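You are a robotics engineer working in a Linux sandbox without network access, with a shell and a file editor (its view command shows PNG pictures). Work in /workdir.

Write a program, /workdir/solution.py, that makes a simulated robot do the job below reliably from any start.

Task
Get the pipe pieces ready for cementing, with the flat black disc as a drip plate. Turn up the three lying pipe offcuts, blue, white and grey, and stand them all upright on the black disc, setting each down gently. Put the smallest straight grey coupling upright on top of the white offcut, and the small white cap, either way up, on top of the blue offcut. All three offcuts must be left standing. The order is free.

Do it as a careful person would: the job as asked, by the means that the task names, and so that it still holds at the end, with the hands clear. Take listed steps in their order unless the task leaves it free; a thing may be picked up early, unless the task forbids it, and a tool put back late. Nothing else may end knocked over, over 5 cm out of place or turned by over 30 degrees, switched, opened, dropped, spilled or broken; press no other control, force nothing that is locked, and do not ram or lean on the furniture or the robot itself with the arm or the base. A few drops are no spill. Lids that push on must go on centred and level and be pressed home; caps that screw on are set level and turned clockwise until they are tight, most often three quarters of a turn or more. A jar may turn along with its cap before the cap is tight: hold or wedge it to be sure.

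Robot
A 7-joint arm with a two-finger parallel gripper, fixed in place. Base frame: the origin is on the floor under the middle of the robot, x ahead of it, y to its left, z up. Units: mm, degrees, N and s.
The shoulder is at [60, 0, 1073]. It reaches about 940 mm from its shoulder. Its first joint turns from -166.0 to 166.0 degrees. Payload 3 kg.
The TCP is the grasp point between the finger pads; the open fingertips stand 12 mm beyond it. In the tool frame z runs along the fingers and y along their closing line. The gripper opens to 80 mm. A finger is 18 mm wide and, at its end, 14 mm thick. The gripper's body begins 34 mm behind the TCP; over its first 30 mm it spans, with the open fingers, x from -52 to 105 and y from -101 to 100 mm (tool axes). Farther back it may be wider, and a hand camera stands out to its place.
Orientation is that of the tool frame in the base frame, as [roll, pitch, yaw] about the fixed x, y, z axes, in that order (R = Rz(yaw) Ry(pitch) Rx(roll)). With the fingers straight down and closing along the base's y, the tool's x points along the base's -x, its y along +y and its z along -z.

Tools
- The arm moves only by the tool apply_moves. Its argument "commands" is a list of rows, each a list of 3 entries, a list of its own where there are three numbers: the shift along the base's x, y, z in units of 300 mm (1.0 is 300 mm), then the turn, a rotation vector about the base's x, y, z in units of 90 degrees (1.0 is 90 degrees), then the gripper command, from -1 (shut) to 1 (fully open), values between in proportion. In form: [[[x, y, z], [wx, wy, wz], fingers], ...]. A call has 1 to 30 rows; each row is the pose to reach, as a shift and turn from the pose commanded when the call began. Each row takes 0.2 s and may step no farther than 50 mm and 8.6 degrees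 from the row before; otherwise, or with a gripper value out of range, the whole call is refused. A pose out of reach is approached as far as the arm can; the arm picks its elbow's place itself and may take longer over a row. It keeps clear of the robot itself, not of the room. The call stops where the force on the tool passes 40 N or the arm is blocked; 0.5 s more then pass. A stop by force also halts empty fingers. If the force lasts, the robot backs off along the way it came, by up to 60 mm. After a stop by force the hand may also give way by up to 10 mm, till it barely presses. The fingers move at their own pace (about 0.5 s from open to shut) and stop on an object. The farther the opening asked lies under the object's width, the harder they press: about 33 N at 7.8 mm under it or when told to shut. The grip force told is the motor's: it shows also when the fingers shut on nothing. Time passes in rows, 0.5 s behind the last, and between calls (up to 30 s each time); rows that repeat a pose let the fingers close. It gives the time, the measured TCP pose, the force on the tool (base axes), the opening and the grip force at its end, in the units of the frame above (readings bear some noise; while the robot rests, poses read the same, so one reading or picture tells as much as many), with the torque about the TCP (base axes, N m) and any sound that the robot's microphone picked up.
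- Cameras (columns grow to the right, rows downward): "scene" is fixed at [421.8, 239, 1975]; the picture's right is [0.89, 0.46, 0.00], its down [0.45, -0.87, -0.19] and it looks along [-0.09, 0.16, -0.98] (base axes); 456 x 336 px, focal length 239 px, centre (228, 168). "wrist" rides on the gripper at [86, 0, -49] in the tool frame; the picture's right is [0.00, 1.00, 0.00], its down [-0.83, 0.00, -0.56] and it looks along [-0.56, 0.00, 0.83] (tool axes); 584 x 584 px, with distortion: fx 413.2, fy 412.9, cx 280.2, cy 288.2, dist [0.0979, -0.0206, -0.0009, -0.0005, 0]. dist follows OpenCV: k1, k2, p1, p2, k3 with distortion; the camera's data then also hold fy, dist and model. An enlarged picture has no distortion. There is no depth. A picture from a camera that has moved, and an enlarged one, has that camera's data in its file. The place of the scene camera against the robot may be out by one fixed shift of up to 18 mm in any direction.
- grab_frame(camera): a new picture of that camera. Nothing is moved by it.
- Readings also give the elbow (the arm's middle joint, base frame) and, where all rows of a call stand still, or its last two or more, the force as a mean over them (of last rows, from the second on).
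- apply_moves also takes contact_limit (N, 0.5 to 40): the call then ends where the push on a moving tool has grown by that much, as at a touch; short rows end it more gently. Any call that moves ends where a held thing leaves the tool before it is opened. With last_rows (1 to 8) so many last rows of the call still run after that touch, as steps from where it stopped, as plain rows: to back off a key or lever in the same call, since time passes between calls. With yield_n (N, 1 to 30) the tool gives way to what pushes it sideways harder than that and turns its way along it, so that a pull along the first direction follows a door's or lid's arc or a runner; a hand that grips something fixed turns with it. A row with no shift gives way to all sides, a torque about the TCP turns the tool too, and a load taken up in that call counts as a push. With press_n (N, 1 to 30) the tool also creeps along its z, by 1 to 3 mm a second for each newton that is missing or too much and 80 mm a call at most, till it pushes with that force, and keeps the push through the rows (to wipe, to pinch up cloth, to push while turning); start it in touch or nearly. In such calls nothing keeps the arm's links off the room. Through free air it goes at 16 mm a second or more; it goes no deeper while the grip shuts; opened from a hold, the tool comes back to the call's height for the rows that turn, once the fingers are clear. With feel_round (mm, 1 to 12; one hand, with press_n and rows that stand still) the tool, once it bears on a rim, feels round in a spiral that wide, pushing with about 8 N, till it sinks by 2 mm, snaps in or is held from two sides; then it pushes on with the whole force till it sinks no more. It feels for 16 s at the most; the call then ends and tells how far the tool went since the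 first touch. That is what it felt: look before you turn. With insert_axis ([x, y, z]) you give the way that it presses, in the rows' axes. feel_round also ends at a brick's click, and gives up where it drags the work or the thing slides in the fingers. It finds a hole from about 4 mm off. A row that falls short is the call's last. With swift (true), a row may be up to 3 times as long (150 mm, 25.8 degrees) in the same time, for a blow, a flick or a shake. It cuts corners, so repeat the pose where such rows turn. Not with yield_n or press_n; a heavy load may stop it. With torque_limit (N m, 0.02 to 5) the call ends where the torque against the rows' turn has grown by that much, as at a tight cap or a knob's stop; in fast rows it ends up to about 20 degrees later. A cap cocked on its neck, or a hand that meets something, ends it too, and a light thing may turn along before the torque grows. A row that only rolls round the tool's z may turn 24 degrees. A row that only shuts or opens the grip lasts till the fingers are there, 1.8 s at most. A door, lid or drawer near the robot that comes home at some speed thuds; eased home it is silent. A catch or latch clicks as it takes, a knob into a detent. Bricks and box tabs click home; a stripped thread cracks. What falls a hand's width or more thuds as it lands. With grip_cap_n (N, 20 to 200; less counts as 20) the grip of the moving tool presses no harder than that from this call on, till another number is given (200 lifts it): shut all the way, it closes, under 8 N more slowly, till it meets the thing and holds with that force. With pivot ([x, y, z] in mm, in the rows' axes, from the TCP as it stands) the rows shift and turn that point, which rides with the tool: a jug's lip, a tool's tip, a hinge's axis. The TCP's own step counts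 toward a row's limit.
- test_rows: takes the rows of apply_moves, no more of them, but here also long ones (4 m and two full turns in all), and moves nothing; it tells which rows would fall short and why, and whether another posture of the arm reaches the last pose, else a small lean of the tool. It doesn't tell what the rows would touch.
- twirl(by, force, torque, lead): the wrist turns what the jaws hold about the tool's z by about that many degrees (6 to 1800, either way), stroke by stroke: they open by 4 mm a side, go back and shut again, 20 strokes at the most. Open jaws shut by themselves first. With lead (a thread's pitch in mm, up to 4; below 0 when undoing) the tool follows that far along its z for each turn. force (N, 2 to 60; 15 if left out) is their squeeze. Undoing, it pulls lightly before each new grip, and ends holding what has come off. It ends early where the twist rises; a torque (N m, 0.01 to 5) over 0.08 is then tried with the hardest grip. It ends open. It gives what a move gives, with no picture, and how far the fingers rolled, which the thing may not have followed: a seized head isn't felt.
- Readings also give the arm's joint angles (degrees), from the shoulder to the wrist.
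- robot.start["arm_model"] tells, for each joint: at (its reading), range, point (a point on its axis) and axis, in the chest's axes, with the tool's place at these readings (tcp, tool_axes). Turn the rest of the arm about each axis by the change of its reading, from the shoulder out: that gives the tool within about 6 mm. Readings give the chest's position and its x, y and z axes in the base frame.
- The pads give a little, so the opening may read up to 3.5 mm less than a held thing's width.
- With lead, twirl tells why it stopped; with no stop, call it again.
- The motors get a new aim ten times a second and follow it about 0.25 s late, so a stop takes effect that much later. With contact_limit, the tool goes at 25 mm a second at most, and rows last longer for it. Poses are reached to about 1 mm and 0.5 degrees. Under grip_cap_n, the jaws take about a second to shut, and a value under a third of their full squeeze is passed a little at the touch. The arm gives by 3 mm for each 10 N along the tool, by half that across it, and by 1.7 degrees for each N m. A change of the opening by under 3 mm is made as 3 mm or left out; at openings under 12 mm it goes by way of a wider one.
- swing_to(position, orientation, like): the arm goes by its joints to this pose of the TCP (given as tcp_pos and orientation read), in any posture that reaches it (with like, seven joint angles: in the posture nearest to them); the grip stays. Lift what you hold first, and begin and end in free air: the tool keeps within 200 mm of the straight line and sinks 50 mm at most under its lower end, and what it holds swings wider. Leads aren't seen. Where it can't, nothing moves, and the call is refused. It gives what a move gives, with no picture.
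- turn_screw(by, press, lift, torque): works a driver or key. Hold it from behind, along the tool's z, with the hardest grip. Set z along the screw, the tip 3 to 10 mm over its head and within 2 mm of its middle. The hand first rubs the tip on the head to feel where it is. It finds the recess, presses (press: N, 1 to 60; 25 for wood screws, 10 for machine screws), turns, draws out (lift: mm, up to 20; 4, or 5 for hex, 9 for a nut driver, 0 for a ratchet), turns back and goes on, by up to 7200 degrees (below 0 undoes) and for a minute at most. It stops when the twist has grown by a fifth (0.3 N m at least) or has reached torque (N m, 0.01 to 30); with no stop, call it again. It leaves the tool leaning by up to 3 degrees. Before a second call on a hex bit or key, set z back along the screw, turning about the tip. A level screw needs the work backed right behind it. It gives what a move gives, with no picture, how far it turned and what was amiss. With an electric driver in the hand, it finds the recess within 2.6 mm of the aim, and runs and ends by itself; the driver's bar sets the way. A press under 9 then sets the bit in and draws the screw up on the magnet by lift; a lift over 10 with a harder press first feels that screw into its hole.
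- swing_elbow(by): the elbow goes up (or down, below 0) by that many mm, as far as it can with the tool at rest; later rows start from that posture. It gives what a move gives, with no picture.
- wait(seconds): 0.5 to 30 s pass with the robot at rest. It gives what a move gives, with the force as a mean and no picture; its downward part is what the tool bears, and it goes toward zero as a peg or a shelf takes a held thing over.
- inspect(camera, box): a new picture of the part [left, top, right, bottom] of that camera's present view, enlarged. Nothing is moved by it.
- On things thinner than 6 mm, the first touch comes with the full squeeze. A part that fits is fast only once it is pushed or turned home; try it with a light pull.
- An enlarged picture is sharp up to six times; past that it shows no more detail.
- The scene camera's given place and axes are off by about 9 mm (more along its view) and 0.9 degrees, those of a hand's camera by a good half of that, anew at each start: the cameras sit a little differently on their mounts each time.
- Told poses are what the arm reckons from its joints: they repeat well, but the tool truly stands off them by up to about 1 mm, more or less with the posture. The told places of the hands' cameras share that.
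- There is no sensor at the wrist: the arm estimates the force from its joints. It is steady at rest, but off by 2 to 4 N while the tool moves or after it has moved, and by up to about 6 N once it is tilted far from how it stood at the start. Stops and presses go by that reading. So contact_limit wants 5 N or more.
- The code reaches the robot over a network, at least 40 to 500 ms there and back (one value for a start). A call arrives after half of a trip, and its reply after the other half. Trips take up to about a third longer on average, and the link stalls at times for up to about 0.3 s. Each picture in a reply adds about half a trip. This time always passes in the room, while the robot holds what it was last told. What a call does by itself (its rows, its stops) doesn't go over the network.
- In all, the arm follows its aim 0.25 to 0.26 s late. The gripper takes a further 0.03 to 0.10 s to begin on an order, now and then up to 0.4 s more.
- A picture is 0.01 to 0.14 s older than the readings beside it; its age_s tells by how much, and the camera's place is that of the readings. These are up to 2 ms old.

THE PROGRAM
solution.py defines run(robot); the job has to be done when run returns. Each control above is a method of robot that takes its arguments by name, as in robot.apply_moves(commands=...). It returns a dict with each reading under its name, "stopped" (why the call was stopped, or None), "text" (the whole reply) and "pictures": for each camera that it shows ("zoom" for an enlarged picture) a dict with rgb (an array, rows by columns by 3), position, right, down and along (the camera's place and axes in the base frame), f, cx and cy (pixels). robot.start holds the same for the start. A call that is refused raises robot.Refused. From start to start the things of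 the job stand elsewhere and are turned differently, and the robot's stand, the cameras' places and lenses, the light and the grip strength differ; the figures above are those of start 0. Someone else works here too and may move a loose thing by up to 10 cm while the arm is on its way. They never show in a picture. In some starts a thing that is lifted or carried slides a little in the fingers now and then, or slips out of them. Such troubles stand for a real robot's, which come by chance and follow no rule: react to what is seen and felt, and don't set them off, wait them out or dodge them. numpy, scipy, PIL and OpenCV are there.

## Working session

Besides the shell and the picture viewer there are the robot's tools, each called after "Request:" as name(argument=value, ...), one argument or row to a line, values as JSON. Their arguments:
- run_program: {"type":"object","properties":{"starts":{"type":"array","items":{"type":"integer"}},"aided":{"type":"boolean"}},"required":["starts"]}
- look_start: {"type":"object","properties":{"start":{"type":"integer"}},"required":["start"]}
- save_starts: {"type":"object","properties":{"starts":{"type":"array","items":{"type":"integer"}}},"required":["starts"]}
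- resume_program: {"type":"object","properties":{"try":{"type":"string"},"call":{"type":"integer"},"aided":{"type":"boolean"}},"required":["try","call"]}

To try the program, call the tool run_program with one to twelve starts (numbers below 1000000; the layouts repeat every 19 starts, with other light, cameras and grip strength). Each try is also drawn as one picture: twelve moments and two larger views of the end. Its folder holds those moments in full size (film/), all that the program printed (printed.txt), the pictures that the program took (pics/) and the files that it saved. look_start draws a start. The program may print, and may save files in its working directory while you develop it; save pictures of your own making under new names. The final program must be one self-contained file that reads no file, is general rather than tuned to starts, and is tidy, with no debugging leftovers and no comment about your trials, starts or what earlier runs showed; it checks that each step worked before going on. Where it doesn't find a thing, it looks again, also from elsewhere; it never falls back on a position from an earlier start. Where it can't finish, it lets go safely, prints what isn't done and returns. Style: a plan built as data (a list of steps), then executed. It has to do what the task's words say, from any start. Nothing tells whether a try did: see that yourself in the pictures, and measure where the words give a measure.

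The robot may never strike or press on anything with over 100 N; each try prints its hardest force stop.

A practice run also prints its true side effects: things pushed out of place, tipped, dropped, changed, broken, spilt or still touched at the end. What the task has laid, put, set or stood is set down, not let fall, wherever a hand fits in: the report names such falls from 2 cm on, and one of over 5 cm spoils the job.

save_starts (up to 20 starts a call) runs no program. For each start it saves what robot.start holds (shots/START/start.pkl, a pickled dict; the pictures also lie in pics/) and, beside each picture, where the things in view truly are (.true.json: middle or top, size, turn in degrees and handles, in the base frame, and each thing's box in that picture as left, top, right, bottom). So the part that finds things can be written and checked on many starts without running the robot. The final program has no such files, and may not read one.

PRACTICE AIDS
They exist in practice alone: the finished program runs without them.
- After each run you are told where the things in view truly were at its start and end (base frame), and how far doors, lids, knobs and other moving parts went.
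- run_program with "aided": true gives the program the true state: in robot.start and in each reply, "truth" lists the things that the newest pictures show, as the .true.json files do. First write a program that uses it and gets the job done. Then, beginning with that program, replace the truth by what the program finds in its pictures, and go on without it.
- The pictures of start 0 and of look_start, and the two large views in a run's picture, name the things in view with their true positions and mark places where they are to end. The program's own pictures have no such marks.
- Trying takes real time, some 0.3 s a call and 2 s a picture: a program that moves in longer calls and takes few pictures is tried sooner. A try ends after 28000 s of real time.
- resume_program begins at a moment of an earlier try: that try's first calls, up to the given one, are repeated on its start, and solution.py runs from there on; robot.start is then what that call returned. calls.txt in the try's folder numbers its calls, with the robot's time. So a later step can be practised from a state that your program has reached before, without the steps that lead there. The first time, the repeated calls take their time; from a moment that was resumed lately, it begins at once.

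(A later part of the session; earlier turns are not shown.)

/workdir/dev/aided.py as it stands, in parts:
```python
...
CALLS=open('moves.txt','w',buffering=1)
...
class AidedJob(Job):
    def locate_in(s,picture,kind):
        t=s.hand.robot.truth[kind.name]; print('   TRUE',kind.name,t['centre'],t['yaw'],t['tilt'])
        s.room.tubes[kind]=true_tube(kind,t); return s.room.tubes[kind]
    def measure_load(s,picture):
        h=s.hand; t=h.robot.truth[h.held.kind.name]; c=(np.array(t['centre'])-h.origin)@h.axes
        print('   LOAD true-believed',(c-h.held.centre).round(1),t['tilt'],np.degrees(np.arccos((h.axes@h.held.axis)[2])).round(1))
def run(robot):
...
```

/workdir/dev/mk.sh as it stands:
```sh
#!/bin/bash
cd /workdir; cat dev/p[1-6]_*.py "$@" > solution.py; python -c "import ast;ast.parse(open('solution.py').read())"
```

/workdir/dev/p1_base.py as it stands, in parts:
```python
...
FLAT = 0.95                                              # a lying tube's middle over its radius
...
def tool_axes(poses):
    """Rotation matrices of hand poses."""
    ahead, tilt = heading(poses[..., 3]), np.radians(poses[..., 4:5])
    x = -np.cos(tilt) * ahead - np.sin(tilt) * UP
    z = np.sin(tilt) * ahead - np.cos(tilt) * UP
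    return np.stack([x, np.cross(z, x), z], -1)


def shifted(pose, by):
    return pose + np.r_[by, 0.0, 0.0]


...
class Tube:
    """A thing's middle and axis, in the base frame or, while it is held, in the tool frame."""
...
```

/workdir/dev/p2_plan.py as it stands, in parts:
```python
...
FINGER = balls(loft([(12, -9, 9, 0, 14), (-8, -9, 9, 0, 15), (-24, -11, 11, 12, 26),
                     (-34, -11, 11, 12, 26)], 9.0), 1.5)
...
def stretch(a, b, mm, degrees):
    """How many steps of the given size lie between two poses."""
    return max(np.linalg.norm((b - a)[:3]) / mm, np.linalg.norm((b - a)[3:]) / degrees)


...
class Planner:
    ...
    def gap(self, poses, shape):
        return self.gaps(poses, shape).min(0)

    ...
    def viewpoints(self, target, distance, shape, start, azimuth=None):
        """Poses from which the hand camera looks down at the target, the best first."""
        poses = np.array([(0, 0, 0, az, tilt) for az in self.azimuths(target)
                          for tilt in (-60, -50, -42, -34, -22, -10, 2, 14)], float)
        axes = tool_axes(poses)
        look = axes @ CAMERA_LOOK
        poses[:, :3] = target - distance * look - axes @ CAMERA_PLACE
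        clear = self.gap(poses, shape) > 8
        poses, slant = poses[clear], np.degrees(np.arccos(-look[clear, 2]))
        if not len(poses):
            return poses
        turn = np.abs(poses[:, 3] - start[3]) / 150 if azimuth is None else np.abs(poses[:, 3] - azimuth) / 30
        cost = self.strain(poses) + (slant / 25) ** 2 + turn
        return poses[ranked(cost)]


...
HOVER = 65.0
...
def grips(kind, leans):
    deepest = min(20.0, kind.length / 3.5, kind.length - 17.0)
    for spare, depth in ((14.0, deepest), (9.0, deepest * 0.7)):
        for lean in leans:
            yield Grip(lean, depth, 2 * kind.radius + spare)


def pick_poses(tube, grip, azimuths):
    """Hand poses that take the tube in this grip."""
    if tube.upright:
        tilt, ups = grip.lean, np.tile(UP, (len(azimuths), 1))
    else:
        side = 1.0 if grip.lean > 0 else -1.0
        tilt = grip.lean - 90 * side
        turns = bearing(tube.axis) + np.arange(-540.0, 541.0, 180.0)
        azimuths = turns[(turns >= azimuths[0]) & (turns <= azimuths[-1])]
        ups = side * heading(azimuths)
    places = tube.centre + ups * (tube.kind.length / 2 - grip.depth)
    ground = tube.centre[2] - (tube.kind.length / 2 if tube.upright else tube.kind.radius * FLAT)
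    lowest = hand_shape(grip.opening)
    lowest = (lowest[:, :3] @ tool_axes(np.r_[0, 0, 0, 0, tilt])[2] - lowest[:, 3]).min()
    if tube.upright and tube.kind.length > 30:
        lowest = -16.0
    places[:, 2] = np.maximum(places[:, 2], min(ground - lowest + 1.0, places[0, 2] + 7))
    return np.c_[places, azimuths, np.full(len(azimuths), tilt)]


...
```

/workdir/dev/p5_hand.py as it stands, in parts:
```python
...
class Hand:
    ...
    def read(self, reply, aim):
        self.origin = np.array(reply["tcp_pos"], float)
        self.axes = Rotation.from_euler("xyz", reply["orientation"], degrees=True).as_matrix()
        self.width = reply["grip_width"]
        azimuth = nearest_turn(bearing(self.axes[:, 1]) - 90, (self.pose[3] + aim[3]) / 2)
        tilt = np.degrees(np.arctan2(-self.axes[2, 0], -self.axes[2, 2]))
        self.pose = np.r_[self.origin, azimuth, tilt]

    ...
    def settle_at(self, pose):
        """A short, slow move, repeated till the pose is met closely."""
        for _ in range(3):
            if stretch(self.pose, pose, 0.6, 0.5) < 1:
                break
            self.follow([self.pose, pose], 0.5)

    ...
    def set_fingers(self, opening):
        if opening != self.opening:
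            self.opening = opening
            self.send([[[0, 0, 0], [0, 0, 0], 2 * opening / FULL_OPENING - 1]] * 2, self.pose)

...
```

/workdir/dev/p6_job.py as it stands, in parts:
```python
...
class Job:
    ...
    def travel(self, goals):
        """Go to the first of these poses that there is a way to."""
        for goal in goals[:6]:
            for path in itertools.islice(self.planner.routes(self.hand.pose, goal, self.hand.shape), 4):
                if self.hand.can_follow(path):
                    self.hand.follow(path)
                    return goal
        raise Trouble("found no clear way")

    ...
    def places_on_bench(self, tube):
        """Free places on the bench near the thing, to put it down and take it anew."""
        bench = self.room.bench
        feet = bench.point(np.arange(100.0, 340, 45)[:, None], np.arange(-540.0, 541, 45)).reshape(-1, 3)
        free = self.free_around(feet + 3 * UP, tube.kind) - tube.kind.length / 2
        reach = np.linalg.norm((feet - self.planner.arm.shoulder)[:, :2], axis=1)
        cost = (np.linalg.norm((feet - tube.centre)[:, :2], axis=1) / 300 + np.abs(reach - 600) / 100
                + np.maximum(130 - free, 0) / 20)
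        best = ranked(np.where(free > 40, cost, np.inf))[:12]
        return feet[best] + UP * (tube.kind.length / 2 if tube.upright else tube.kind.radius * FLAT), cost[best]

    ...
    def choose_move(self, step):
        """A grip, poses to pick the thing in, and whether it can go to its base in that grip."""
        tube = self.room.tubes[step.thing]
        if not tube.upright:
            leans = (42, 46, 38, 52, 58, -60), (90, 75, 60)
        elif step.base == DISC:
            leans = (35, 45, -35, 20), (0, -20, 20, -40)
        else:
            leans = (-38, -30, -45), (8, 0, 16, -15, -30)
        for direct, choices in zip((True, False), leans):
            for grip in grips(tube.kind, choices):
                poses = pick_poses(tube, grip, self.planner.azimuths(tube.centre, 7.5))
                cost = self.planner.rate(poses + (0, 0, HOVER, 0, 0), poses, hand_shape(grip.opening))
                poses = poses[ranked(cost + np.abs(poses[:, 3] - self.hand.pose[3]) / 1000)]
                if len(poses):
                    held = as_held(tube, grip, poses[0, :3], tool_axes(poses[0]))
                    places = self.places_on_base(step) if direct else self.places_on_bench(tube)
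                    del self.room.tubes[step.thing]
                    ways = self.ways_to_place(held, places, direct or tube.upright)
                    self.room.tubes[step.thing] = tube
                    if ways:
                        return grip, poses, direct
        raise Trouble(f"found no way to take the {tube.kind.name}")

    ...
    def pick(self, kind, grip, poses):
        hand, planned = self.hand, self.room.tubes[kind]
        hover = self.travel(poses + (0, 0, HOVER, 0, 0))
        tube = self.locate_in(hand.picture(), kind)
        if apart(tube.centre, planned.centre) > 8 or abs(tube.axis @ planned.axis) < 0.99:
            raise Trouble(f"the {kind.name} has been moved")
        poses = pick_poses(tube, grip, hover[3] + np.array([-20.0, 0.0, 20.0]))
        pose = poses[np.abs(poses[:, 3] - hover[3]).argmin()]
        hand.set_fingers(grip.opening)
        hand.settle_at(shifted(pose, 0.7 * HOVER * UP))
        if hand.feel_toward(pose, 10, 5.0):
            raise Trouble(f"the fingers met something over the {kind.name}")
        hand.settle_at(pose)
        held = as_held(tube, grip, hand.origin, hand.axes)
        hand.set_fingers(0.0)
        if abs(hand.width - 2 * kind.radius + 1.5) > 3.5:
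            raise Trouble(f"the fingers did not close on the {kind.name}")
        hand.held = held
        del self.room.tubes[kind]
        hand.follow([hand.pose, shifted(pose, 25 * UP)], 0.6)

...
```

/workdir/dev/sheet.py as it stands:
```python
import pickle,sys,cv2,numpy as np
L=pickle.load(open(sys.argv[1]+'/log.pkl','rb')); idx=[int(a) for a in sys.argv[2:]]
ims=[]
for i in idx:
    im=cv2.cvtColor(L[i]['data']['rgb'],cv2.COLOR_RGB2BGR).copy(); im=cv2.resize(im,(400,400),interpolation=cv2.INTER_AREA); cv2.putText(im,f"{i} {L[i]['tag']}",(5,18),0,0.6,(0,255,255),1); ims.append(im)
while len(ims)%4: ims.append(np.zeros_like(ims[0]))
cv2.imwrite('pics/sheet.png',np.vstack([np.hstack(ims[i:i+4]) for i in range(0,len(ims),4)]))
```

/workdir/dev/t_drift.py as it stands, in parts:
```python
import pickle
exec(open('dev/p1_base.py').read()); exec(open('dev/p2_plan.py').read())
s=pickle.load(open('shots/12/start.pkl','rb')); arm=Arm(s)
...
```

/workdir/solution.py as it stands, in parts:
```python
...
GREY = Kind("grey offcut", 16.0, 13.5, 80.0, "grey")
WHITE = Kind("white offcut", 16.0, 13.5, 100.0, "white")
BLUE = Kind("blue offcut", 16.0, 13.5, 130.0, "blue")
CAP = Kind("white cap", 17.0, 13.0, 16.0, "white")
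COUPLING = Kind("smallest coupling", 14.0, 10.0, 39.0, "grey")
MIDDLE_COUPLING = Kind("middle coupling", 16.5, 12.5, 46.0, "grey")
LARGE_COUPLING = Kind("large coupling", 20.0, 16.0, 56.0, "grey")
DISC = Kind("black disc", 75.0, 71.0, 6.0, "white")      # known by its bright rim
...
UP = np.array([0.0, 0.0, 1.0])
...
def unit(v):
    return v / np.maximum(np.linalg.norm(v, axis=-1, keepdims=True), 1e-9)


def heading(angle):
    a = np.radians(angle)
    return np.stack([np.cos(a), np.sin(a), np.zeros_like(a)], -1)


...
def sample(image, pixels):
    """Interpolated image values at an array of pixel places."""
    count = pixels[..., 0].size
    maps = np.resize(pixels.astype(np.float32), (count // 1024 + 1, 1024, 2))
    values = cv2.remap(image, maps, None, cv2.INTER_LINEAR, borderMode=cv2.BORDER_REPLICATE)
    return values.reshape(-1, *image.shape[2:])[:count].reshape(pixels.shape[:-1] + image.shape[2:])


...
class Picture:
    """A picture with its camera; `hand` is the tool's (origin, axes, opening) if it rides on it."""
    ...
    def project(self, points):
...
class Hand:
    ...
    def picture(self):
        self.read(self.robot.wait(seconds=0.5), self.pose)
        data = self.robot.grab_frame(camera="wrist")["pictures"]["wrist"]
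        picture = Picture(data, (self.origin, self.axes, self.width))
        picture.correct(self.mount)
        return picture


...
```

View /workdir/pics/sheet.png

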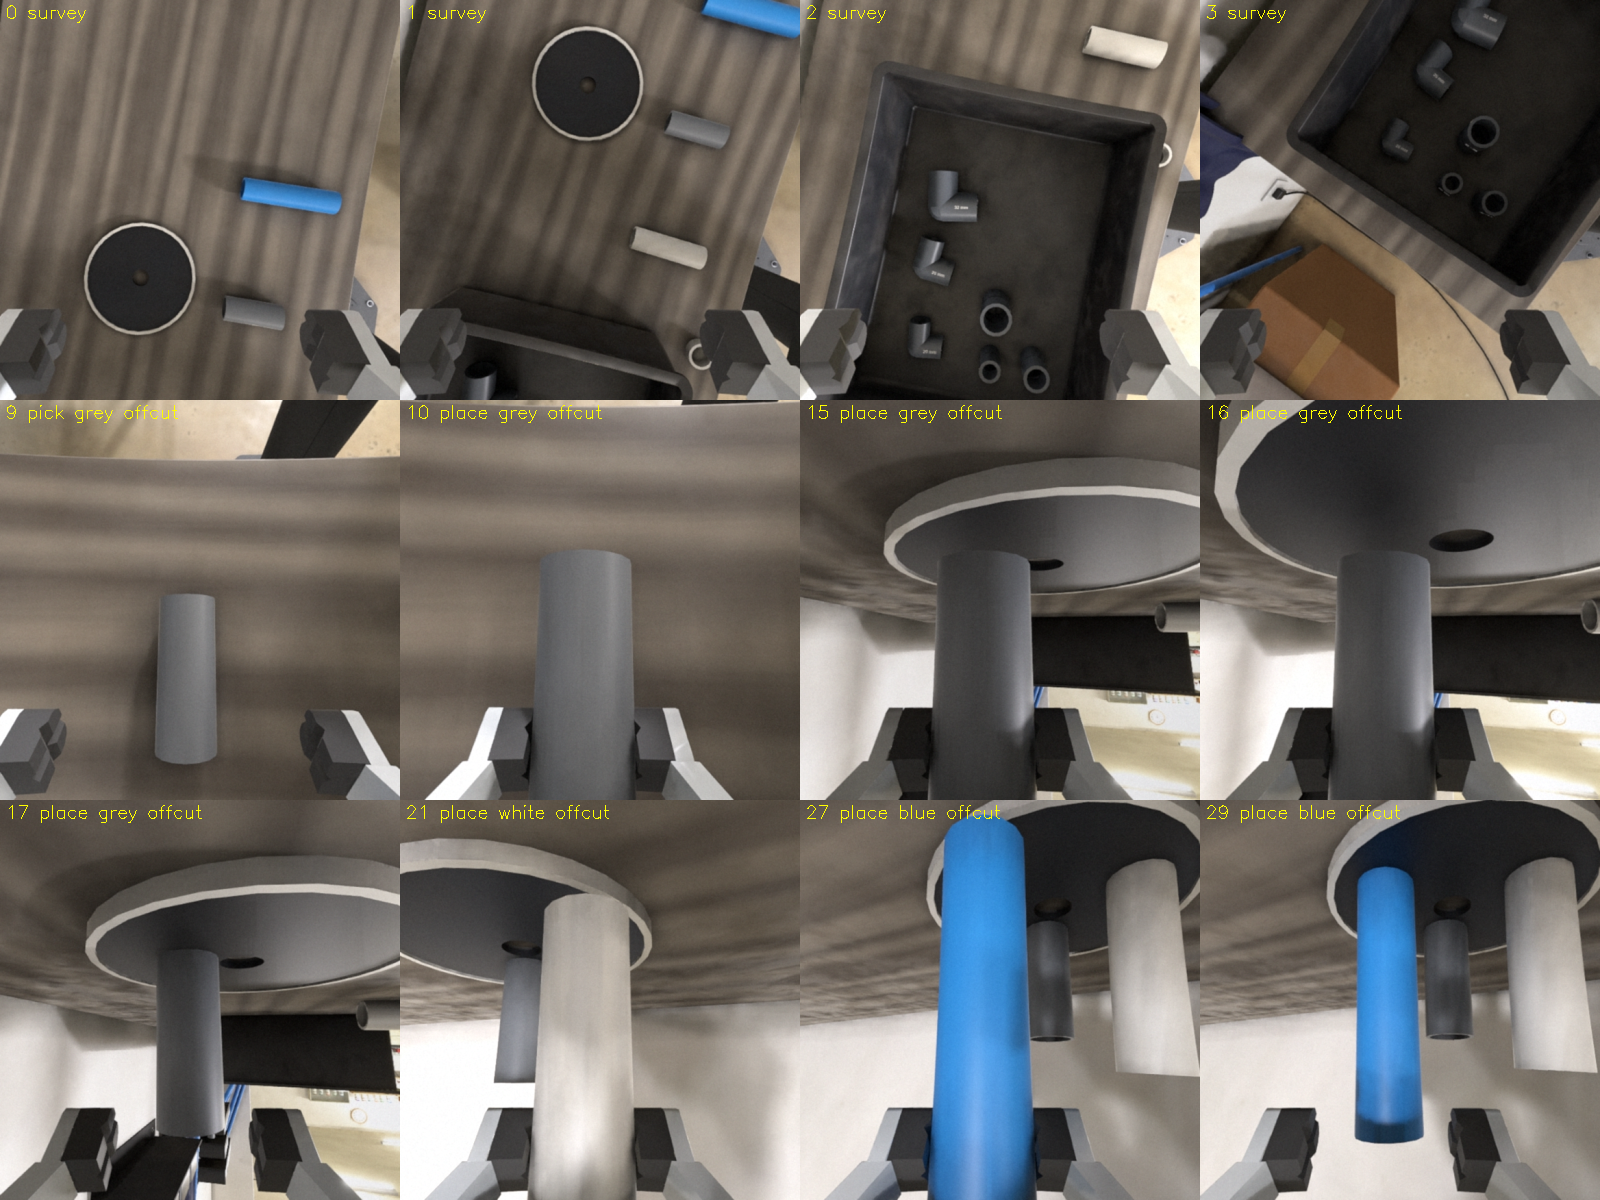

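```bash
cd /workdir; python - <<'EOF'
p='dev/p2_plan.py'; s=open(p).read()
a=s.index("    ground = tube.centre[2] - (tube"); b=s.index("    return np.c_[places, azimuths")
s=s[:a]+"""    ground = tube.centre[2] - (tube.kind.length / 2 if tube.upright else tube.kind.radius * FLAT)
    fingertips = (FINGER[:, :3] @ tool_axes(np.r_[0, 0, 0, 0, tilt])[2]).min()
    places[:, 2] = np.maximum(places[:, 2], ground - fingertips + 2.5)
"""+s[b:]
s=s.replace("deepest = min(20.0, kind.length / 3.5, kind.length - 17.0)","deepest = min(20.0, kind.length / 3.5)")
s=s.replace("clear = self.gap(poses, shape) > 8","clear = self.gap(poses, shape) > 20")
open(p,'w').write(s)
p='dev/p6_job.py'; s=open(p).read()
s=s.replace("        for goal in goals[:6]:\n","        for goal in goals[self.planner.gap(goals, self.hand.shape) > 0][:6]:\n")
s=s.replace("""        hover = self.travel(poses + (0, 0, HOVER, 0, 0))
""","""        hand.set_fingers(grip.opening)
        hover = self.travel(poses + (0, 0, HOVER, 0, 0))
""").replace("""        hand.set_fingers(grip.opening)
        hand.settle_at(shifted(pose, 0.7""","""        hand.settle_at(shifted(pose, 0.7""")
s=s.replace("""/ 300 + np.abs(reach - 600) / 100
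                + np.maximum(130 - free, 0) / 20)""","""/ 200 + np.abs(reach - 600) / 200
                + np.maximum(90 - free, 0) / 15)""")
s=s.replace("leans = (-38, -30, -45), (8, 0, 16, -15, -30)","leans = (-38, -30, -45, -15, 8, 0), (8, 0, 16, -15, -30)")
open(p,'w').write(s)
p='dev/p5_hand.py'; s=open(p).read()
s=s.replace("""        for _ in range(3):
            if stretch(self.pose, pose, 0.6, 0.5) < 1:""","""        for _ in range(2):
            if stretch(self.pose, pose, 1.0, 0.8) < 1:""")
open(p,'w').write(s)
p='dev/aided.py'; s=open(p).read()
s=s.replace("print('   TRUE',kind.name,t['centre'],t['yaw'],t['tilt'])","print('   TRUE',kind.name,t['centre'],t['yaw'],t['tilt'],file=CALLS)")
s=s.replace("print('   LOAD true-believed',(c-h.held.centre).round(1),t['tilt'],np.degrees(np.arccos((h.axes@h.held.axis)[2])).round(1))",
"""a=np.degrees(np.arccos((h.axes@h.held.axis)[2])); d=c-h.held.centre
        print('   LOAD true-believed',d.round(1),t['tilt'],a.round(1),file=CALLS)
        if np.linalg.norm(d)>2.5: print('   SLID',h.held.kind.name,d.round(1),t['tilt'],a.round(1)); h.held=Tube(h.held.kind,c*(1,0,1),h.held.axis)""")
open(p,'w').write(s)
EOF
dev/mk.sh dev/aided.py
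```

```text
(no output)
```

Request:
run_program(
  starts=[0,1,2,3],
  aided=true,
)

```text
start 0: the program ran to its end; ended at 311 s after 199 calls; force stops 0; side effects: none; picture: runs/010_start0/film.png
truly, at the start (base frame, mm): pipe offcut middle [474.0, 318.0, 875.0], turned -45.0 degrees; reactor disc middle [699.0, 397.0, 863.0], turned 31.0 degrees; pipe coupling middle [198.0, 694.0, 884.0], turned -136.0 degrees; pipe offcut middle [601.0, 205.0, 875.0], turned -45.0 degrees; pipe offcut middle [704.0, 67.0, 875.0], turned -45.0 degrees; end cap middle [650.0, 91.0, 868.0], turned 6.0 degrees
truly, at the end (base frame, mm): pipe offcut middle [660.0, 416.0, 917.0], turned -55.0 degrees; reactor disc middle [699.0, 397.0, 863.0], turned 31.0 degrees; pipe coupling middle [660.0, 414.0, 987.0], turned 139.0 degrees; pipe offcut middle [723.0, 411.0, 907.0], turned -58.0 degrees; pipe offcut middle [698.0, 355.0, 932.0], turned -106.0 degrees; end cap middle [699.0, 354.0, 1005.0], turned -169.0 degrees; flare nut middle [802.0, 506.0, 1214.0], turned 101.0 degrees; small parts bin middle [802.0, 506.0, 1230.0], turned -135.0 degrees; cable gland middle [725.0, 584.0, 1219.0], turned 168.0 degrees; small parts bin middle [725.0, 584.0, 1230.0], turned -135.0 degrees; thread tape middle [880.0, 428.0, 1212.0], turned -19.0 degrees; small parts bin middle [880.0, 428.0, 1230.0], turned -135.0 degrees; thread tape middle [569.0, 739.0, 1182.0], turned 169.0 degrees; small parts bin middle [569.0, 739.0, 1200.0], turned -135.0 degrees; pipe elbow middle [418.0, 623.0, 883.0], turned -122.0 degrees
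Bench(yaw=np.float64(44.400000000000006), front=np.float64(458.0), top=860.0, doubt=0.0)
grey offcut Grip(lean=42, depth=20.0, opening=46.0) [615. 219. 877.  45. -48.] True 0.6
   touch True [-0.  -0.1  0.9  0.4 -0.1]
white offcut Grip(lean=42, depth=20.0, opening=46.0) [495. 339. 877.  45. -48.] True 0.3
   touch True [ 0.2 -0.4  2.3 -0.1 -0. ]
blue offcut Grip(lean=-60, depth=20.0, opening=46.0) [721. -26. 877.  50.  30.] True 0.1
   SLID blue offcut [0.7 0.2 2.7] 4 0.1
   touch True [ 0.2 -0.8  2.4 -0.4  0.1]
smallest coupling Grip(lean=8, depth=11.142857142857142, opening=42.0) [198. 694. 892. 116.   8.] True 0.2
   touch True [-0.4  0.3  1.7 -0.  -0.1]
white cap Grip(lean=-38, depth=4.571428571428571, opening=48.0) [650.  91. 877.  24. -38.] True 0.2
   touch True [ 0.2 -0.1  0.6 -0.   0.3]

start 1: the program ran to its end; ended at 272 s after 204 calls; force stops 0; side effects: none; picture: runs/010_start1/film.png
truly, at the start (base frame, mm): pipe offcut middle [438.0, 354.0, 875.0], turned -45.0 degrees; reactor disc middle [617.0, 482.0, 863.0], turned 40.0 degrees; pipe coupling middle [163.0, 729.0, 884.0], turned -136.0 degrees; pipe offcut middle [566.0, 241.0, 875.0], turned -45.0 degrees; pipe offcut middle [668.0, 103.0, 875.0], turned -45.0 degrees; end cap middle [518.0, 403.0, 868.0], turned -21.0 degrees
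truly, at the end (base frame, mm): pipe offcut middle [574.0, 495.0, 917.0], turned -32.0 degrees; reactor disc middle [617.0, 482.0, 863.0], turned 40.0 degrees; pipe coupling middle [575.0, 495.0, 987.0], turned 156.0 degrees; pipe offcut middle [638.0, 501.0, 907.0], turned -49.0 degrees; pipe offcut middle [626.0, 438.0, 932.0], turned -53.0 degrees; end cap middle [626.0, 438.0, 1005.0], turned -24.0 degrees; cable gland middle [689.0, 619.0, 1219.0], turned 168.0 degrees; small parts bin middle [689.0, 619.0, 1230.0], turned -135.0 degrees; flare nut middle [767.0, 541.0, 1214.0], turned 101.0 degrees; small parts bin middle [767.0, 541.0, 1230.0], turned -135.0 degrees; thread tape middle [845.0, 463.0, 1212.0], turned -19.0 degrees; small parts bin middle [845.0, 463.0, 1230.0], turned -135.0 degrees; thread tape middle [534.0, 774.0, 1182.0], turned 169.0 degrees; small parts bin middle [534.0, 774.0, 1200.0], turned -135.0 degrees; pipe elbow middle [382.0, 659.0, 883.0], turned -122.0 degrees; parts tray middle [283.0, 665.0, 915.0], turned -132.0 degrees
Bench(yaw=np.float64(45.400000000000006), front=np.float64(438.0), top=860.0, doubt=0.0)
grey offcut Grip(lean=42, depth=20.0, opening=46.0) [580. 255. 877.  45. -48.] True 0.7
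   touch True [-0.2  0.1  1.9  0.1 -0.2]
white offcut Grip(lean=52, depth=20.0, opening=46.0) [459. 375. 877.  45. -38.] True 0.2
   touch True [ 0.2 -0.4  1.9 -0.2  0. ]
blue offcut Grip(lean=46, depth=20.0, opening=46.0) [700. 135. 877.  45. -44.] True 0.2
   touch True [-0.1  0.7  2.1 -0.  -0.1]
smallest coupling Grip(lean=8, depth=11.142857142857142, opening=42.0) [163. 729. 892. 112.   8.] True 0.2
   touch True [0.1 0.4 1.1 0.1 0.2]
white cap Grip(lean=-38, depth=4.571428571428571, opening=48.0) [518. 403. 877. 221. -38.] True 0.1
TROUBLE the arm did not get through (out of reach)
white cap Grip(lean=-38, depth=4.571428571428571, opening=48.0) [518. 403. 877. 221. -38.] True 0.1
   touch True [ 0.1 -0.4  0.8 -0.2  0.2]

start 2: the program ran to its end; ended at 479 s after 280 calls; force stops 0; side effects: coupling on the floor; coupling was dropped, not set down; picture: runs/010_start2/film.png
truly, at the start (base frame, mm): pipe offcut middle [510.0, -110.0, 875.0], turned -90.0 degrees; reactor disc middle [844.0, -178.0, 863.0], turned -145.0 degrees; pipe coupling middle [581.0, 351.0, 884.0], turned 179.0 degrees; pipe offcut middle [520.0, -280.0, 875.0], turned -90.0 degrees; pipe offcut middle [495.0, -450.0, 875.0], turned -90.0 degrees; end cap middle [436.0, -166.0, 868.0], turned -4.0 degrees; small parts bin middle [875.0, -210.0, 1230.0], turned -180.0 degrees; flare nut middle [875.0, -210.0, 1214.0], turned 56.0 degrees
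truly, at the end (base frame, mm): pipe offcut middle [829.0, -135.0, 917.0], turned -100.0 degrees; reactor disc middle [844.0, -178.0, 863.0], turned -145.0 degrees; pipe offcut middle [871.0, -184.0, 907.0], turned -31.0 degrees; pipe offcut middle [812.0, -209.0, 932.0], turned -106.0 degrees; end cap middle [814.0, -209.0, 1005.0], turned 176.0 degrees; flare nut middle [875.0, -210.0, 1214.0], turned 56.0 degrees; small parts bin middle [875.0, -210.0, 1230.0], turned -180.0 degrees; cable gland middle [875.0, -100.0, 1219.0], turned 123.0 degrees; small parts bin middle [875.0, -100.0, 1230.0], turned -180.0 degrees; thread tape middle [875.0, -320.0, 1212.0], turned -64.0 degrees; small parts bin middle [875.0, -320.0, 1230.0], turned -180.0 degrees; thread tape middle [875.0, 120.0, 1182.0], turned 124.0 degrees; small parts bin middle [875.0, 120.0, 1200.0], turned -180.0 degrees; pipe elbow middle [686.0, 145.0, 883.0], turned -167.0 degrees; flare nut middle [875.0, 230.0, 1184.0], turned 160.0 degrees; small parts bin middle [875.0, 230.0, 1200.0], turned -180.0 degrees
Bench(yaw=np.float64(-0.09999999999999876), front=np.float64(370.0), top=860.0, doubt=0.0)
grey offcut Grip(lean=42, depth=20.0, opening=46.0) [ 540. -280.  877.    0.  -48.] True 0.4
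TROUBLE the grey offcut is no longer in the fingers
grey offcut Grip(lean=42, depth=20.0, opening=46.0) [ 529. -310.  877.  -10.  -48.] True 0.4
TROUBLE the grey offcut is no longer in the fingers
grey offcut Grip(lean=46, depth=20.0, opening=46.0) [ 700. -256.  877.  167.  -44.] True 0.5
   touch True [ 0.1 -0.5  1.1 -0.1 -0. ]
white offcut Grip(lean=42, depth=20.0, opening=46.0) [ 540. -110.  877.    0.  -48.] True 0.2
   touch True [ 0.   0.1  1.4 -0.3 -0.1]
blue offcut Grip(lean=42, depth=20.0, opening=46.0) [ 540. -450.  877.    0.  -48.] True 0.2
   touch True [-0.   0.2  1.5 -0.1  0. ]
smallest coupling Grip(lean=8, depth=11.142857142857142, opening=42.0) [581. 351. 892.  71.   8.] False 0.9
   touch False [-0.5 -0.1 -3.9  0.   0.4]
TROUBLE found no clear way
TROUBLE found no clear way
TROUBLE found no clear way
white cap Grip(lean=-38, depth=4.571428571428571, opening=48.0) [ 436. -166.  877.   -9.  -38.] True 0.2
   touch True [-0.3 -0.4  0.8  0.3  0.3]

start 3: the program ran to its end; ended at 311 s after 209 calls; force stops 0; side effects: coupling on the floor; coupling was dropped, not set down; picture: runs/010_start3/film.png
truly, at the start (base frame, mm): pipe offcut middle [438.0, 283.0, 875.0], turned -45.0 degrees; reactor disc middle [893.0, 218.0, 863.0], turned -66.0 degrees; pipe coupling middle [163.0, 659.0, 884.0], turned -136.0 degrees; pipe offcut middle [566.0, 170.0, 875.0], turned -45.0 degrees; pipe offcut middle [668.0, 32.0, 875.0], turned -45.0 degrees; end cap middle [480.0, 207.0, 868.0], turned -140.0 degrees
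truly, at the end (base frame, mm): pipe offcut middle [861.0, 250.0, 917.0], turned -72.0 degrees; reactor disc middle [893.0, 218.0, 863.0], turned -66.0 degrees; pipe offcut middle [921.0, 225.0, 907.0], turned -75.0 degrees; pipe offcut middle [880.0, 175.0, 932.0], turned -78.0 degrees; end cap middle [880.0, 174.0, 1005.0], turned 11.0 degrees; thread tape middle [845.0, 392.0, 1212.0], turned -19.0 degrees; small parts bin middle [845.0, 392.0, 1230.0], turned -135.0 degrees; flare nut middle [767.0, 470.0, 1214.0], turned 101.0 degrees; small parts bin middle [767.0, 470.0, 1230.0], turned -135.0 degrees; cable gland middle [689.0, 548.0, 1219.0], turned 168.0 degrees; small parts bin middle [689.0, 548.0, 1230.0], turned -135.0 degrees
Bench(yaw=np.float64(45.2), front=np.float64(396.0), top=860.0, doubt=0.0)
grey offcut Grip(lean=42, depth=20.0, opening=46.0) [580. 184. 877.  45. -48.] True 0.4
   touch True [-0.5  0.3  1.6  0.   0.3]
white offcut Grip(lean=42, depth=20.0, opening=46.0) [459. 304. 877.  45. -48.] True 0.3
   touch True [ 0.2  0.5  1.3 -0.1  0.2]
blue offcut Grip(lean=42, depth=20.0, opening=46.0) [700.  64. 877.  45. -48.] True 0.1
   touch True [-0.2 -0.2  1.4 -0.  -0.1]
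smallest coupling Grip(lean=8, depth=11.142857142857142, opening=42.0) [163. 659. 892. 149.   8.] False 0.6
   touch False [-0.4 -0.2 -4.4 -0.4  0.1]
TROUBLE found no clear way
TROUBLE found no clear way
TROUBLE found no clear way
white cap Grip(lean=-38, depth=4.571428571428571, opening=48.0) [480. 207. 877.  41. -38.] True 0.2
   touch True [ 0.6 -0.5  0.6  0.5  0. ]
```

```bash
cd /workdir; grep -n -B3 -A8 "LOAD" runs/010_start2/moves.txt | grep -A12 -B12 "28\.[0-9] \[" | cut -c1-140 | tail -32; grep -n "fall short\|reach" runs/010_start1/moves.txt | cut -c1-400; grep -n "left the tool" runs/010_start2/moves.txt | cut -c1-150;  grep LOAD runs/010_start0/moves.txt
```

```text
152-     328.3 12 [809.4, -210.8, 977.1] [179.7, 42.0, 164.0] [-2.4, -3.1, 0.8] 31.5 [16.9, 41.5, -34.5, 94.7, 65.2, 14.2, -45.4] stopped in
153-     330.0 2 [809.4, -210.8, 977.0] [179.7, 42.0, 164.0] [-2.6, -3.3, 0.2] 44.5 [16.9, 41.5, -34.5, 94.7, 65.2, 14.2, -45.5]  [('mean fo
154-     331.9 5 [765.7, -198.6, 993.2] [179.7, 42.0, 164.0] [-2.7, -2.4, 1.6] 44.5 [19.8, 32.5, -34.2, 105.6, 66.1, 10.2, -49.5]  
155-   TRUE blue offcut [812.0, -209.0, 932.0] -106.0 178
156-     335.6 2 [765.9, -198.7, 993.2] [179.7, 42.0, 164.0] [-2.7, -2.3, 1.7] 80.0 [19.8, 32.5, -34.2, 105.6, 66.0, 10.3, -49.4]  [('mean f
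157-     340.9 19 [586.8, 349.9, 1060.6] [179.9, -21.7, 169.1] [0.0, -0.8, 1.7] 80.0 [66.0, 36.3, -51.4, 80.0, 37.4, 96.9, 24.3]  
158-   TRUE smallest coupling [581.0, 351.0, 884.0] 179.0 0
--
163-     356.8 10 [580.8, 351.4, 892.7] [179.9, 8.1, -108.7] [-1.6, -0.3, 2.0] 41.9 [68.3, 30.3, -36.8, 113.1, 35.7, 40.5, -62.1]  
164-     358.3 2 [580.9, 351.3, 892.5] [179.9, 8.1, -108.7] [-1.6, -0.3, 1.9] 28.5 [68.3, 30.3, -36.8, 113.1, 35.7, 40.5, -62.1]  [('mean fo
165-     360.1 4 [581.0, 351.3, 917.9] [179.9, 8.1, -108.7] [1.4, 0.2, -0.1] 28.5 [69.3, 27.6, -38.3, 113.1, 32.8, 42.6, -60.1]  
166:   LOAD true-believed [-0.  -0.1  0. ] 0 0.1
167-     365.4 6 [580.6, 351.3, 1007.7] [-179.8, 7.8, -108.2] [-0.1, -0.3, 0.5] 28.5 [72.3, 18.9, -42.3, 110.5, 22.4, 51.2, -53.1]  
168-     368.5 11 [470.9, 539.2, 1028.5] [179.6, 8.1, -127.3] [-2.0, -1.6, 1.6] 28.5 [88.5, 26.1, -41.6, 98.7, 21.7, 54.7, -13.2]  
169-     370.6 6 [471.8, 539.3, 938.1] [-179.8, 8.3, -127.7] [-1.3, -1.8, 2.8] 28.5 [86.4, 33.0, -37.9, 102.6, 27.5, 44.8, -16.4]  
170:   LOAD true-believed [0.4 0.5 0.4] 0 0.4
171-     374.9 6 [471.5, 539.6, 899.9] [-180.0, 7.9, -127.2] [-1.8, -0.5, 2.4] 28.5 [83.9, 36.3, -34.8, 102.7, 29.7, 41.8, -18.3]  
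172:   LOAD true-believed [ 0.5 -0.2  0.4] 0 0.2
173-     378.6 3 [471.7, 539.0, 892.8] [-180.0, 7.9, -127.2] [-0.9, -1.3, 2.6] 28.3 [84.5, 37.3, -35.4, 102.8, 31.2, 41.4, -19.2]  
174-     381.7 11 [470.6, 539.3, 884.3] [179.8, 8.5, -127.3] [-1.3, -1.1, 2.3] 28.3 [84.1, 37.7, -34.5, 103.4, 32.1, 39.6, -19.9]  
175-     383.3 2 [470.6, 539.3, 884.5] [179.8, 8.5, -127.3] [-1.2, -1.2, 2.4] 41.3 [84.1, 37.7, -34.5, 103.4, 32.1, 39.6, -19.9]  [('mean fo
176-     385.2 5 [470.4, 539.4, 934.5] [-179.7, 8.3, -127.2] [-2.5, -0.9, 0.9] 41.3 [86.0, 33.1, -37.2, 102.9, 27.4, 44.3, -16.8]  
177-   TRUE smallest coupling [470.0, 539.0, 20.0] 160.0 0
178-     388.9 2 [470.3, 539.4, 934.5] [-179.8, 8.3, -127.2] [-2.5, -0.9, 0.9] 80.0 [86.0, 33.0, -37.2, 102.9, 27.4, 44.3, -16.7]  [('mean f
179-     390.5 2 [470.3, 539.4, 934.5] [-179.8, 8.3, -127.2] [-2.5, -0.9, 0.9] 49.9 [86.0, 33.0, -37.2, 102.9, 27.4, 44.3, -16.7]  [('mean f
180-     392.2 4 [471.0, 538.8, 984.6] [179.9, 8.5, -127.3] [-1.3, -1.5, 1.8] 49.9 [88.4, 29.3, -40.8, 101.5, 25.1, 49.4, -15.4]  
--
218-     429.8 10 [435.7, -166.4, 877.5] [179.8, -37.9, 171.3] [0.6, -0.8, 3.5] 48.0 [102.0, -31.4, -120.7, 125.1, -29.4, 81.8, 11.3]  
219-     431.4 2 [435.6, -166.5, 877.7] [179.8, -37.9, 171.3] [0.6, -0.7, 3.6] 32.6 [102.0, -31.4, -120.7, 125.1, -29.3, 81.8, 11.3]  [('mea
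220-     433.1 4 [435.9, -165.8, 902.4] [179.8, -37.9, 171.3] [1.0, -1.0, 2.4] 32.6 [99.6, -28.4, -117.6, 124.9, -26.9, 84.0, 9.8]  
221:   LOAD true-believed [ 0.3 -0.3 -0.2] 0 0.2
222-     441.0 22 [602.5, -181.3, 966.3] [-179.3, -37.8, -102.5] [-1.9, -0.4, 1.5] 32.6 [111.1, -31.9, -112.0, 116.7, -69.3, 78.9, -46.7]  
28:     83.8 3 [520.5, -279.3, 904.9] [-179.7, -47.8, 179.6] [-0.1, -1.0, 1.5] 0.0 [-18.8, 37.4, -6.7, 90.5, -14.8, 96.4, -21.1] stopped in row 3: the
55:     125.3 22 [731.8, -218.2, 943.6] [179.7, 13.3, 168.3] [-1.5, 0.0, 2.4] 0.0 [-16.7, 29.2, -1.7, 100.8, 4.3, 36.8, -9.5] stopped in row 15: the h
   LOAD true-believed [-0.2  0.  -0.6] 90 90.0
   LOAD true-believed [-0.7 -0.7 -0.2] 180 0.1
   LOAD true-believed [-0.2 -0.4 -0.3] 180 0.2
   LOAD true-believed [ 0.8 -0.7  0.5] 90 89.9
   LOAD true-believed [ 0.4 -0.9 -0.2] 179 0.0
   LOAD true-believed [ 0.5 -0.9  0.9] 179 0.0
   LOAD true-believed [-0.1 -0.5  0.4] 90 90.4
   LOAD true-believed [0.7 0.2 2.7] 4 0.1
   LOAD true-believed [ 0.4 -0.2 -0. ] 4 0.1
   LOAD true-believed [-0.3 -0.1  0.4] 0 0.1
   LOAD true-believed [ 0.1 -0.   0.4] 3 0.2
   LOAD true-believed [ 1.  -1.1  0.7] 3 0.2
   LOAD true-believed [ 0.6 -0.6  0.2] 0 0.2
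   LOAD true-believed [-0.1  0.6 -0.2] 0 0.1
   LOAD true-believed [-0.4  0.6  0. ] 0 0.2
```

View /workdir/runs/010_start2/film.png

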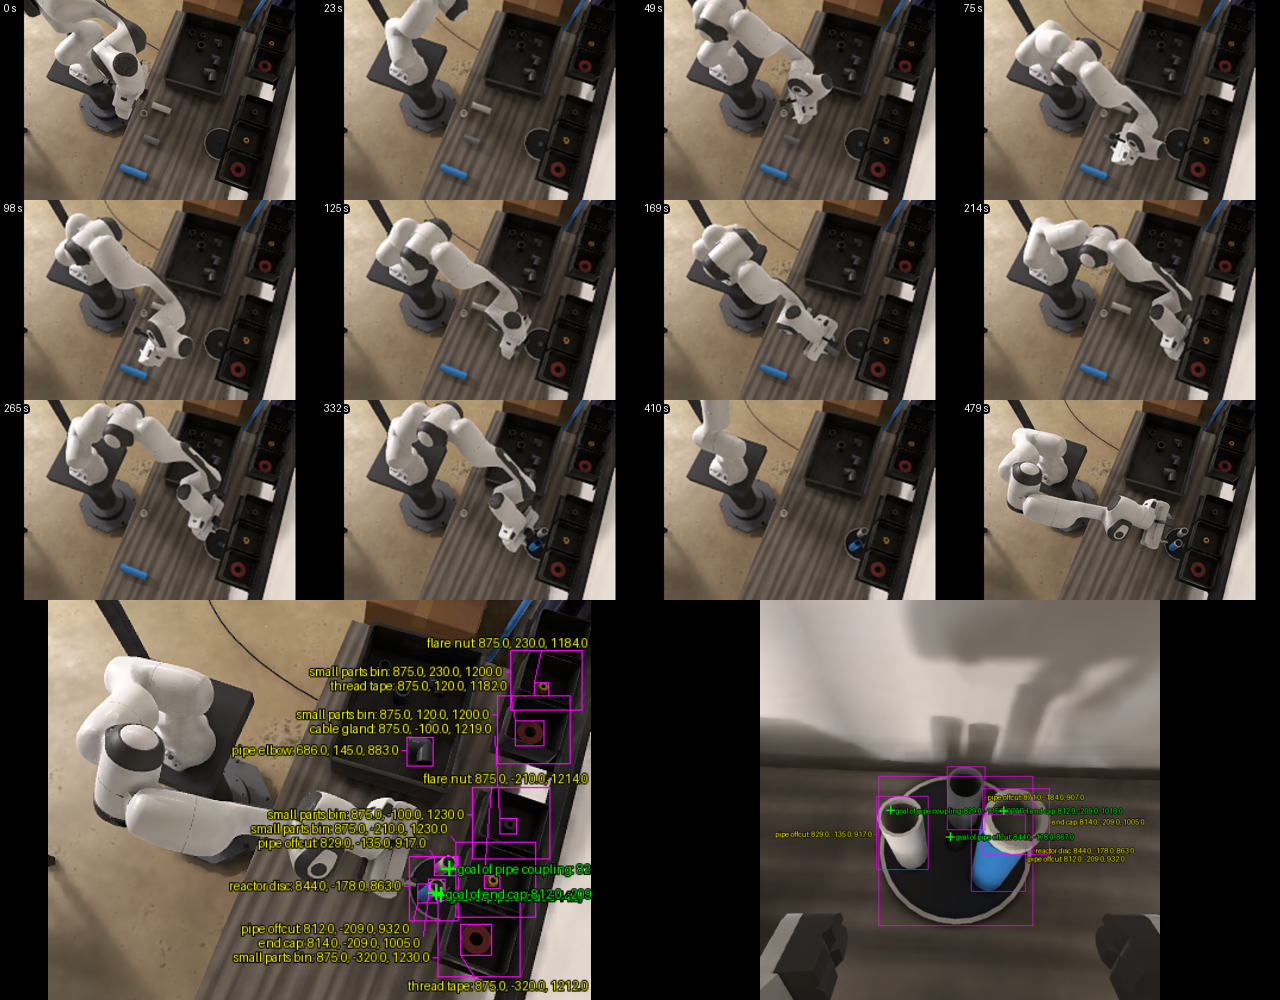

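```bash
cd /workdir
cat > dev/p4_vision.py <<'EOF'
# --------------------------------------------------------------------------- finding things

def outline(kind, centres, axes, eye):
    """Pieces of the edges that tubes show to the eye: their middles, and the way along each."""
    radius, half = 0.99 * kind.radius, kind.length / 2
    along = ((eye - centres) * axes).sum(-1, keepdims=True)
    axes, along = axes * np.where(along < 0, -1, 1), np.abs(along)
    across = eye - centres - along * axes + 1e-3
    limb = np.arccos(np.minimum(radius / np.linalg.norm(across, axis=-1, keepdims=True), 1))
    count = 24 if kind.radius < 50 else 72
    circle, spread = np.linspace(-np.pi, np.pi, count, endpoint=False), np.linspace(-0.9, 0.9, 10)
    open_end, step = along > half, 2 * np.pi / count
    parts = [  # height, radius, angle from the eye's side, length round the tube and length along it
        (half, radius, circle, radius * step * (open_end | (np.abs(circle) < limb)), 0.0),
        (half, 0.99 * kind.bore, circle, kind.bore * step * open_end, 0.0),
        (-half, radius, limb * spread, radius * limb / 5, 0.0),
        (half * spread, radius, limb, 0.0, half / 5 * (limb > 0)),
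        (half * spread, radius, -limb, 0.0, half / 5 * (limb > 0)),
    ]
    parts = [np.broadcast_arrays(*part, limb)[:5] for part in parts]
    height, out, angle, round_it, along_it = np.concatenate(parts, axis=-1)[..., None]
    axes, front = axes[:, None], unit(across)[:, None]
    side, cos, sin = np.cross(axes, front), np.cos(angle), np.sin(angle)
    return (centres[:, None] + height * axes + out * (cos * front + sin * side),
            round_it * (cos * side - sin * front) + along_it * axes)


def edge_support(picture, points, ways, blur, view):
    """How well the picture's edges bear out each set of pieces, and the share of it that is in view."""
    pixels = picture.project(points)
    run = picture.project(points + 0.1 * ways) - pixels
    length = np.linalg.norm(run, axis=-1)
    right, down = (run / (length[..., None] + 1e-9)).transpose(2, 0, 1)[..., None]
    slopes = sample(picture.slopes(blur), pixels)
    crossing = np.linalg.norm(slopes[..., :2] * down - slopes[..., 2:] * right, axis=-1)
    running = np.linalg.norm(slopes[..., :2] * right + slopes[..., 2:] * down, axis=-1)
    weight = length / (length.sum(1, keepdims=True) + 1e-9) * sample(view, pixels)
    share = weight.sum(1)
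    return (weight * crossing / (crossing + 2 * running + 0.1)).sum(1) / np.maximum(share, 1e-3), share


def best_fit(judge, reach):
    """The offsets within +-reach that judge(offsets, blur) rates highest, bred from the best of many."""
    random = np.random.default_rng(0)
    tries = random.uniform(-1, 1, (200 * len(reach) ** 2, len(reach))) * reach
    for blur in (3.0, 3.0, 2.0, 2.0, 1.4, 1.4, 1.0, 1.0, 1.0):
        best = tries[np.argsort(-judge(tries, blur))[:24]]
        a, b, c = best[random.integers(24, size=(3, 200))]
        tries = np.clip(np.vstack([best, a + random.uniform(0.2, 1.0, (200, 1)) * (b - c)]), -reach, reach)
    return best[0]


def fit_tube(picture, guess, moves, view):
    """Fit a tube to the picture's edges. Each move is the largest (shift, turn) allowed that way."""
    moves = np.array([np.r_[shift, turn] for shift, turn in moves])

    def moved(amounts):
        change = amounts @ moves
        return guess.centre + change[:, :3], Rotation.from_rotvec(change[:, 3:], degrees=True).apply(guess.axis)

    def judge(amounts, blur):
        support, share = edge_support(picture, *outline(guess.kind, *moved(amounts), picture.origin), blur, view)
        return (support - 0.25) * share

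    centres, axes = moved(best_fit(judge, np.ones(len(moves)))[None])
    support, share = edge_support(picture, *outline(guess.kind, centres, axes, picture.origin), 1.0, view)
    return Tube(guess.kind, centres[0], axes[0]), support[0], share[0]
EOF
cat > dev/lib.py <<'EOF'
import pickle,glob,time,sys
for f in sorted(glob.glob('/workdir/dev/p[1-4]_*.py')): exec(open(f).read())
KINDS_BY_NAME={k.name:k for k in (GREY,WHITE,BLUE,CAP,COUPLING,MIDDLE_COUPLING,LARGE_COUPLING,DISC)}
def true_tube(kind,t):
    c=np.array(t['centre'],float)
    if t['tilt']<45 or t['tilt']>135: return Tube(kind,c,UP)
    return Tube(kind,c,heading(np.array(t['yaw']+90.0)))
def load(run):
    L=pickle.load(open(run+'/log.pkl','rb'))
    for l in L:
        ax=Rotation.from_euler('xyz',l['last']['orientation'],degrees=True).as_matrix()
        l['pic']=Picture(l['data'],(np.array(l['last']['tcp_pos']),ax,l['last']['grip_width']))
    return L
def draw(pic,tubes,scale=1):
    im=cv2.resize(pic.data['rgb'][...,::-1].copy(),None,fx=scale,fy=scale,interpolation=cv2.INTER_CUBIC)
    for t in tubes:
        p,w=outline(t.kind,t.centre[None],t.axis[None],pic.origin)
        for a,b in zip(p[0],w[0]):
            if np.linalg.norm(b)>0:
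                u,v=((pic.project(np.array([a-.25*b,a+.25*b]))+.5)*scale-.5)
                cv2.line(im,tuple((u*16).astype(int)),tuple((v*16).astype(int)),(0,255,0),1,cv2.LINE_AA,4)
    return im
def sheet(ims,n=4,size=400,name='pics/sheet.png'):
    ims=[cv2.resize(i,(size,size),interpolation=cv2.INTER_AREA) for i in ims]
    while len(ims)%n: ims.append(np.zeros_like(ims[0]))
    cv2.imwrite(name,np.vstack([np.hstack(ims[i:i+n]) for i in range(0,len(ims),n)]))
np.set_printoptions(precision=2,suppress=True,linewidth=170)
EOF
cat > dev/t_cal.py <<'EOF'
exec(open('dev/lib.py').read())
Z=np.zeros(3)
for run in sys.argv[1:]:
    L=load(run); print(run); ims=[]
    for l in L:
        if l['tag']!='calib': continue
        p=l['pic']; t=true_tube(CAP,l['truth'][CAP.name]); t0=time.time()
        f,s,sh=fit_tube(p,t,[(16*a,Z) for a in np.eye(3)],p.open_view)
        print('  ',((f.centre-t.centre)@p.axes),(t.centre-p.origin)@p.axes,round(s,2),round(sh,2),round(time.time()-t0,2), (p.told_origin-p.hand[0])@p.hand[1])
        ims.append(draw(p,[f],2))
sheet(ims,4,450)
EOF
python dev/t_cal.py runs/009_start12 runs/010_start?
```

```text
runs/009_start12
   [-4.12  5.11 -3.77] [  2.23   0.13 268.49] 0.84 1.0 0.23 [ 85.9   -0.93 -49.41]
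   [-3.55  4.7  -2.78] [  0.77  -0.49 137.7 ] 0.74 1.0 0.19 [ 85.75  -0.9  -49.21]
   [-2.93  3.87 -3.62] [  0.93  -3.03 157.92] 0.67 1.0 0.21 [ 87.28  -0.21 -49.43]
   [-3.19  4.75 -3.5 ] [  0.75  -0.99 137.59] 0.73 1.0 0.2 [ 85.96  -1.06 -49.67]
runs/010_start0
   [  4.65  -1.49 -12.42] [  0.34  -0.28 268.31] 0.85 1.0 0.16 [ 85.74  -0.25 -49.7 ]
   [  5.31  -1.34 -11.63] [  0.33  -3.04 137.46] 0.65 1.0 0.14 [ 86.01  -0.87 -49.22]
   [  5.53  -1.2  -11.38] [  0.26   1.16 158.01] 0.79 1.0 0.15 [ 86.58  -0.26 -48.56]
   [  5.14  -0.79 -12.03] [ -0.58  -0.8  137.98] 0.76 1.0 0.16 [ 86.4    0.67 -49.21]
runs/010_start1
   [ 3.21 -0.41  5.73] [ -1.52  -1.55 267.99] 0.83 1.0 0.14 [ 85.1    0.26 -49.68]
   [ 2.35 -0.45  6.5 ] [  0.68  -1.8  137.75] 0.75 1.0 0.15 [ 85.66  -0.79 -49.41]
   [ 2.68 -1.09  6.04] [ -0.02  -1.11 158.23] 0.77 1.0 0.14 [ 86.76  -0.55 -48.87]
   [ 3.68 -0.46  7.57] [ -0.49  -2.75 138.04] 0.72 1.0 0.12 [ 86.41   0.76 -48.94]
runs/010_start2
   [ 6.51  3.51 -8.21] [ -2.05   0.81 267.6 ] 0.84 1.0 0.13 [ 85.67   0.66 -49.6 ]
   [ 5.88  3.43 -8.89] [  0.52   0.6  138.5 ] 0.74 1.0 0.14 [ 85.45  -0.72 -49.24]
   [ 5.59  3.09 -8.74] [  1.     0.03 157.81] 0.77 1.0 0.15 [ 86.16  -0.87 -48.84]
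   [ 6.02  2.64 -8.83] [  0.28  -1.45 137.47] 0.74 1.0 0.14 [ 86.56  -0.12 -48.62]
runs/010_start3
   [-2.01  0.1  -5.71] [  0.33   1.53 268.51] 0.85 1.0 0.14 [ 86.45  -0.11 -48.68]
   [-1.49  0.55 -6.51] [ -0.75  -1.34 137.77] 0.72 1.0 0.15 [ 86.32   0.83 -49.02]
   [-2.19  1.56 -4.59] [ -0.76  -1.23 157.59] 0.76 1.0 0.14 [ 85.37   0.44 -48.99]
   [-3.11  1.24 -5.93] [  0.28  -1.88 137.71] 0.75 1.0 0.15 [ 85.26  -0.41 -49.34]
```

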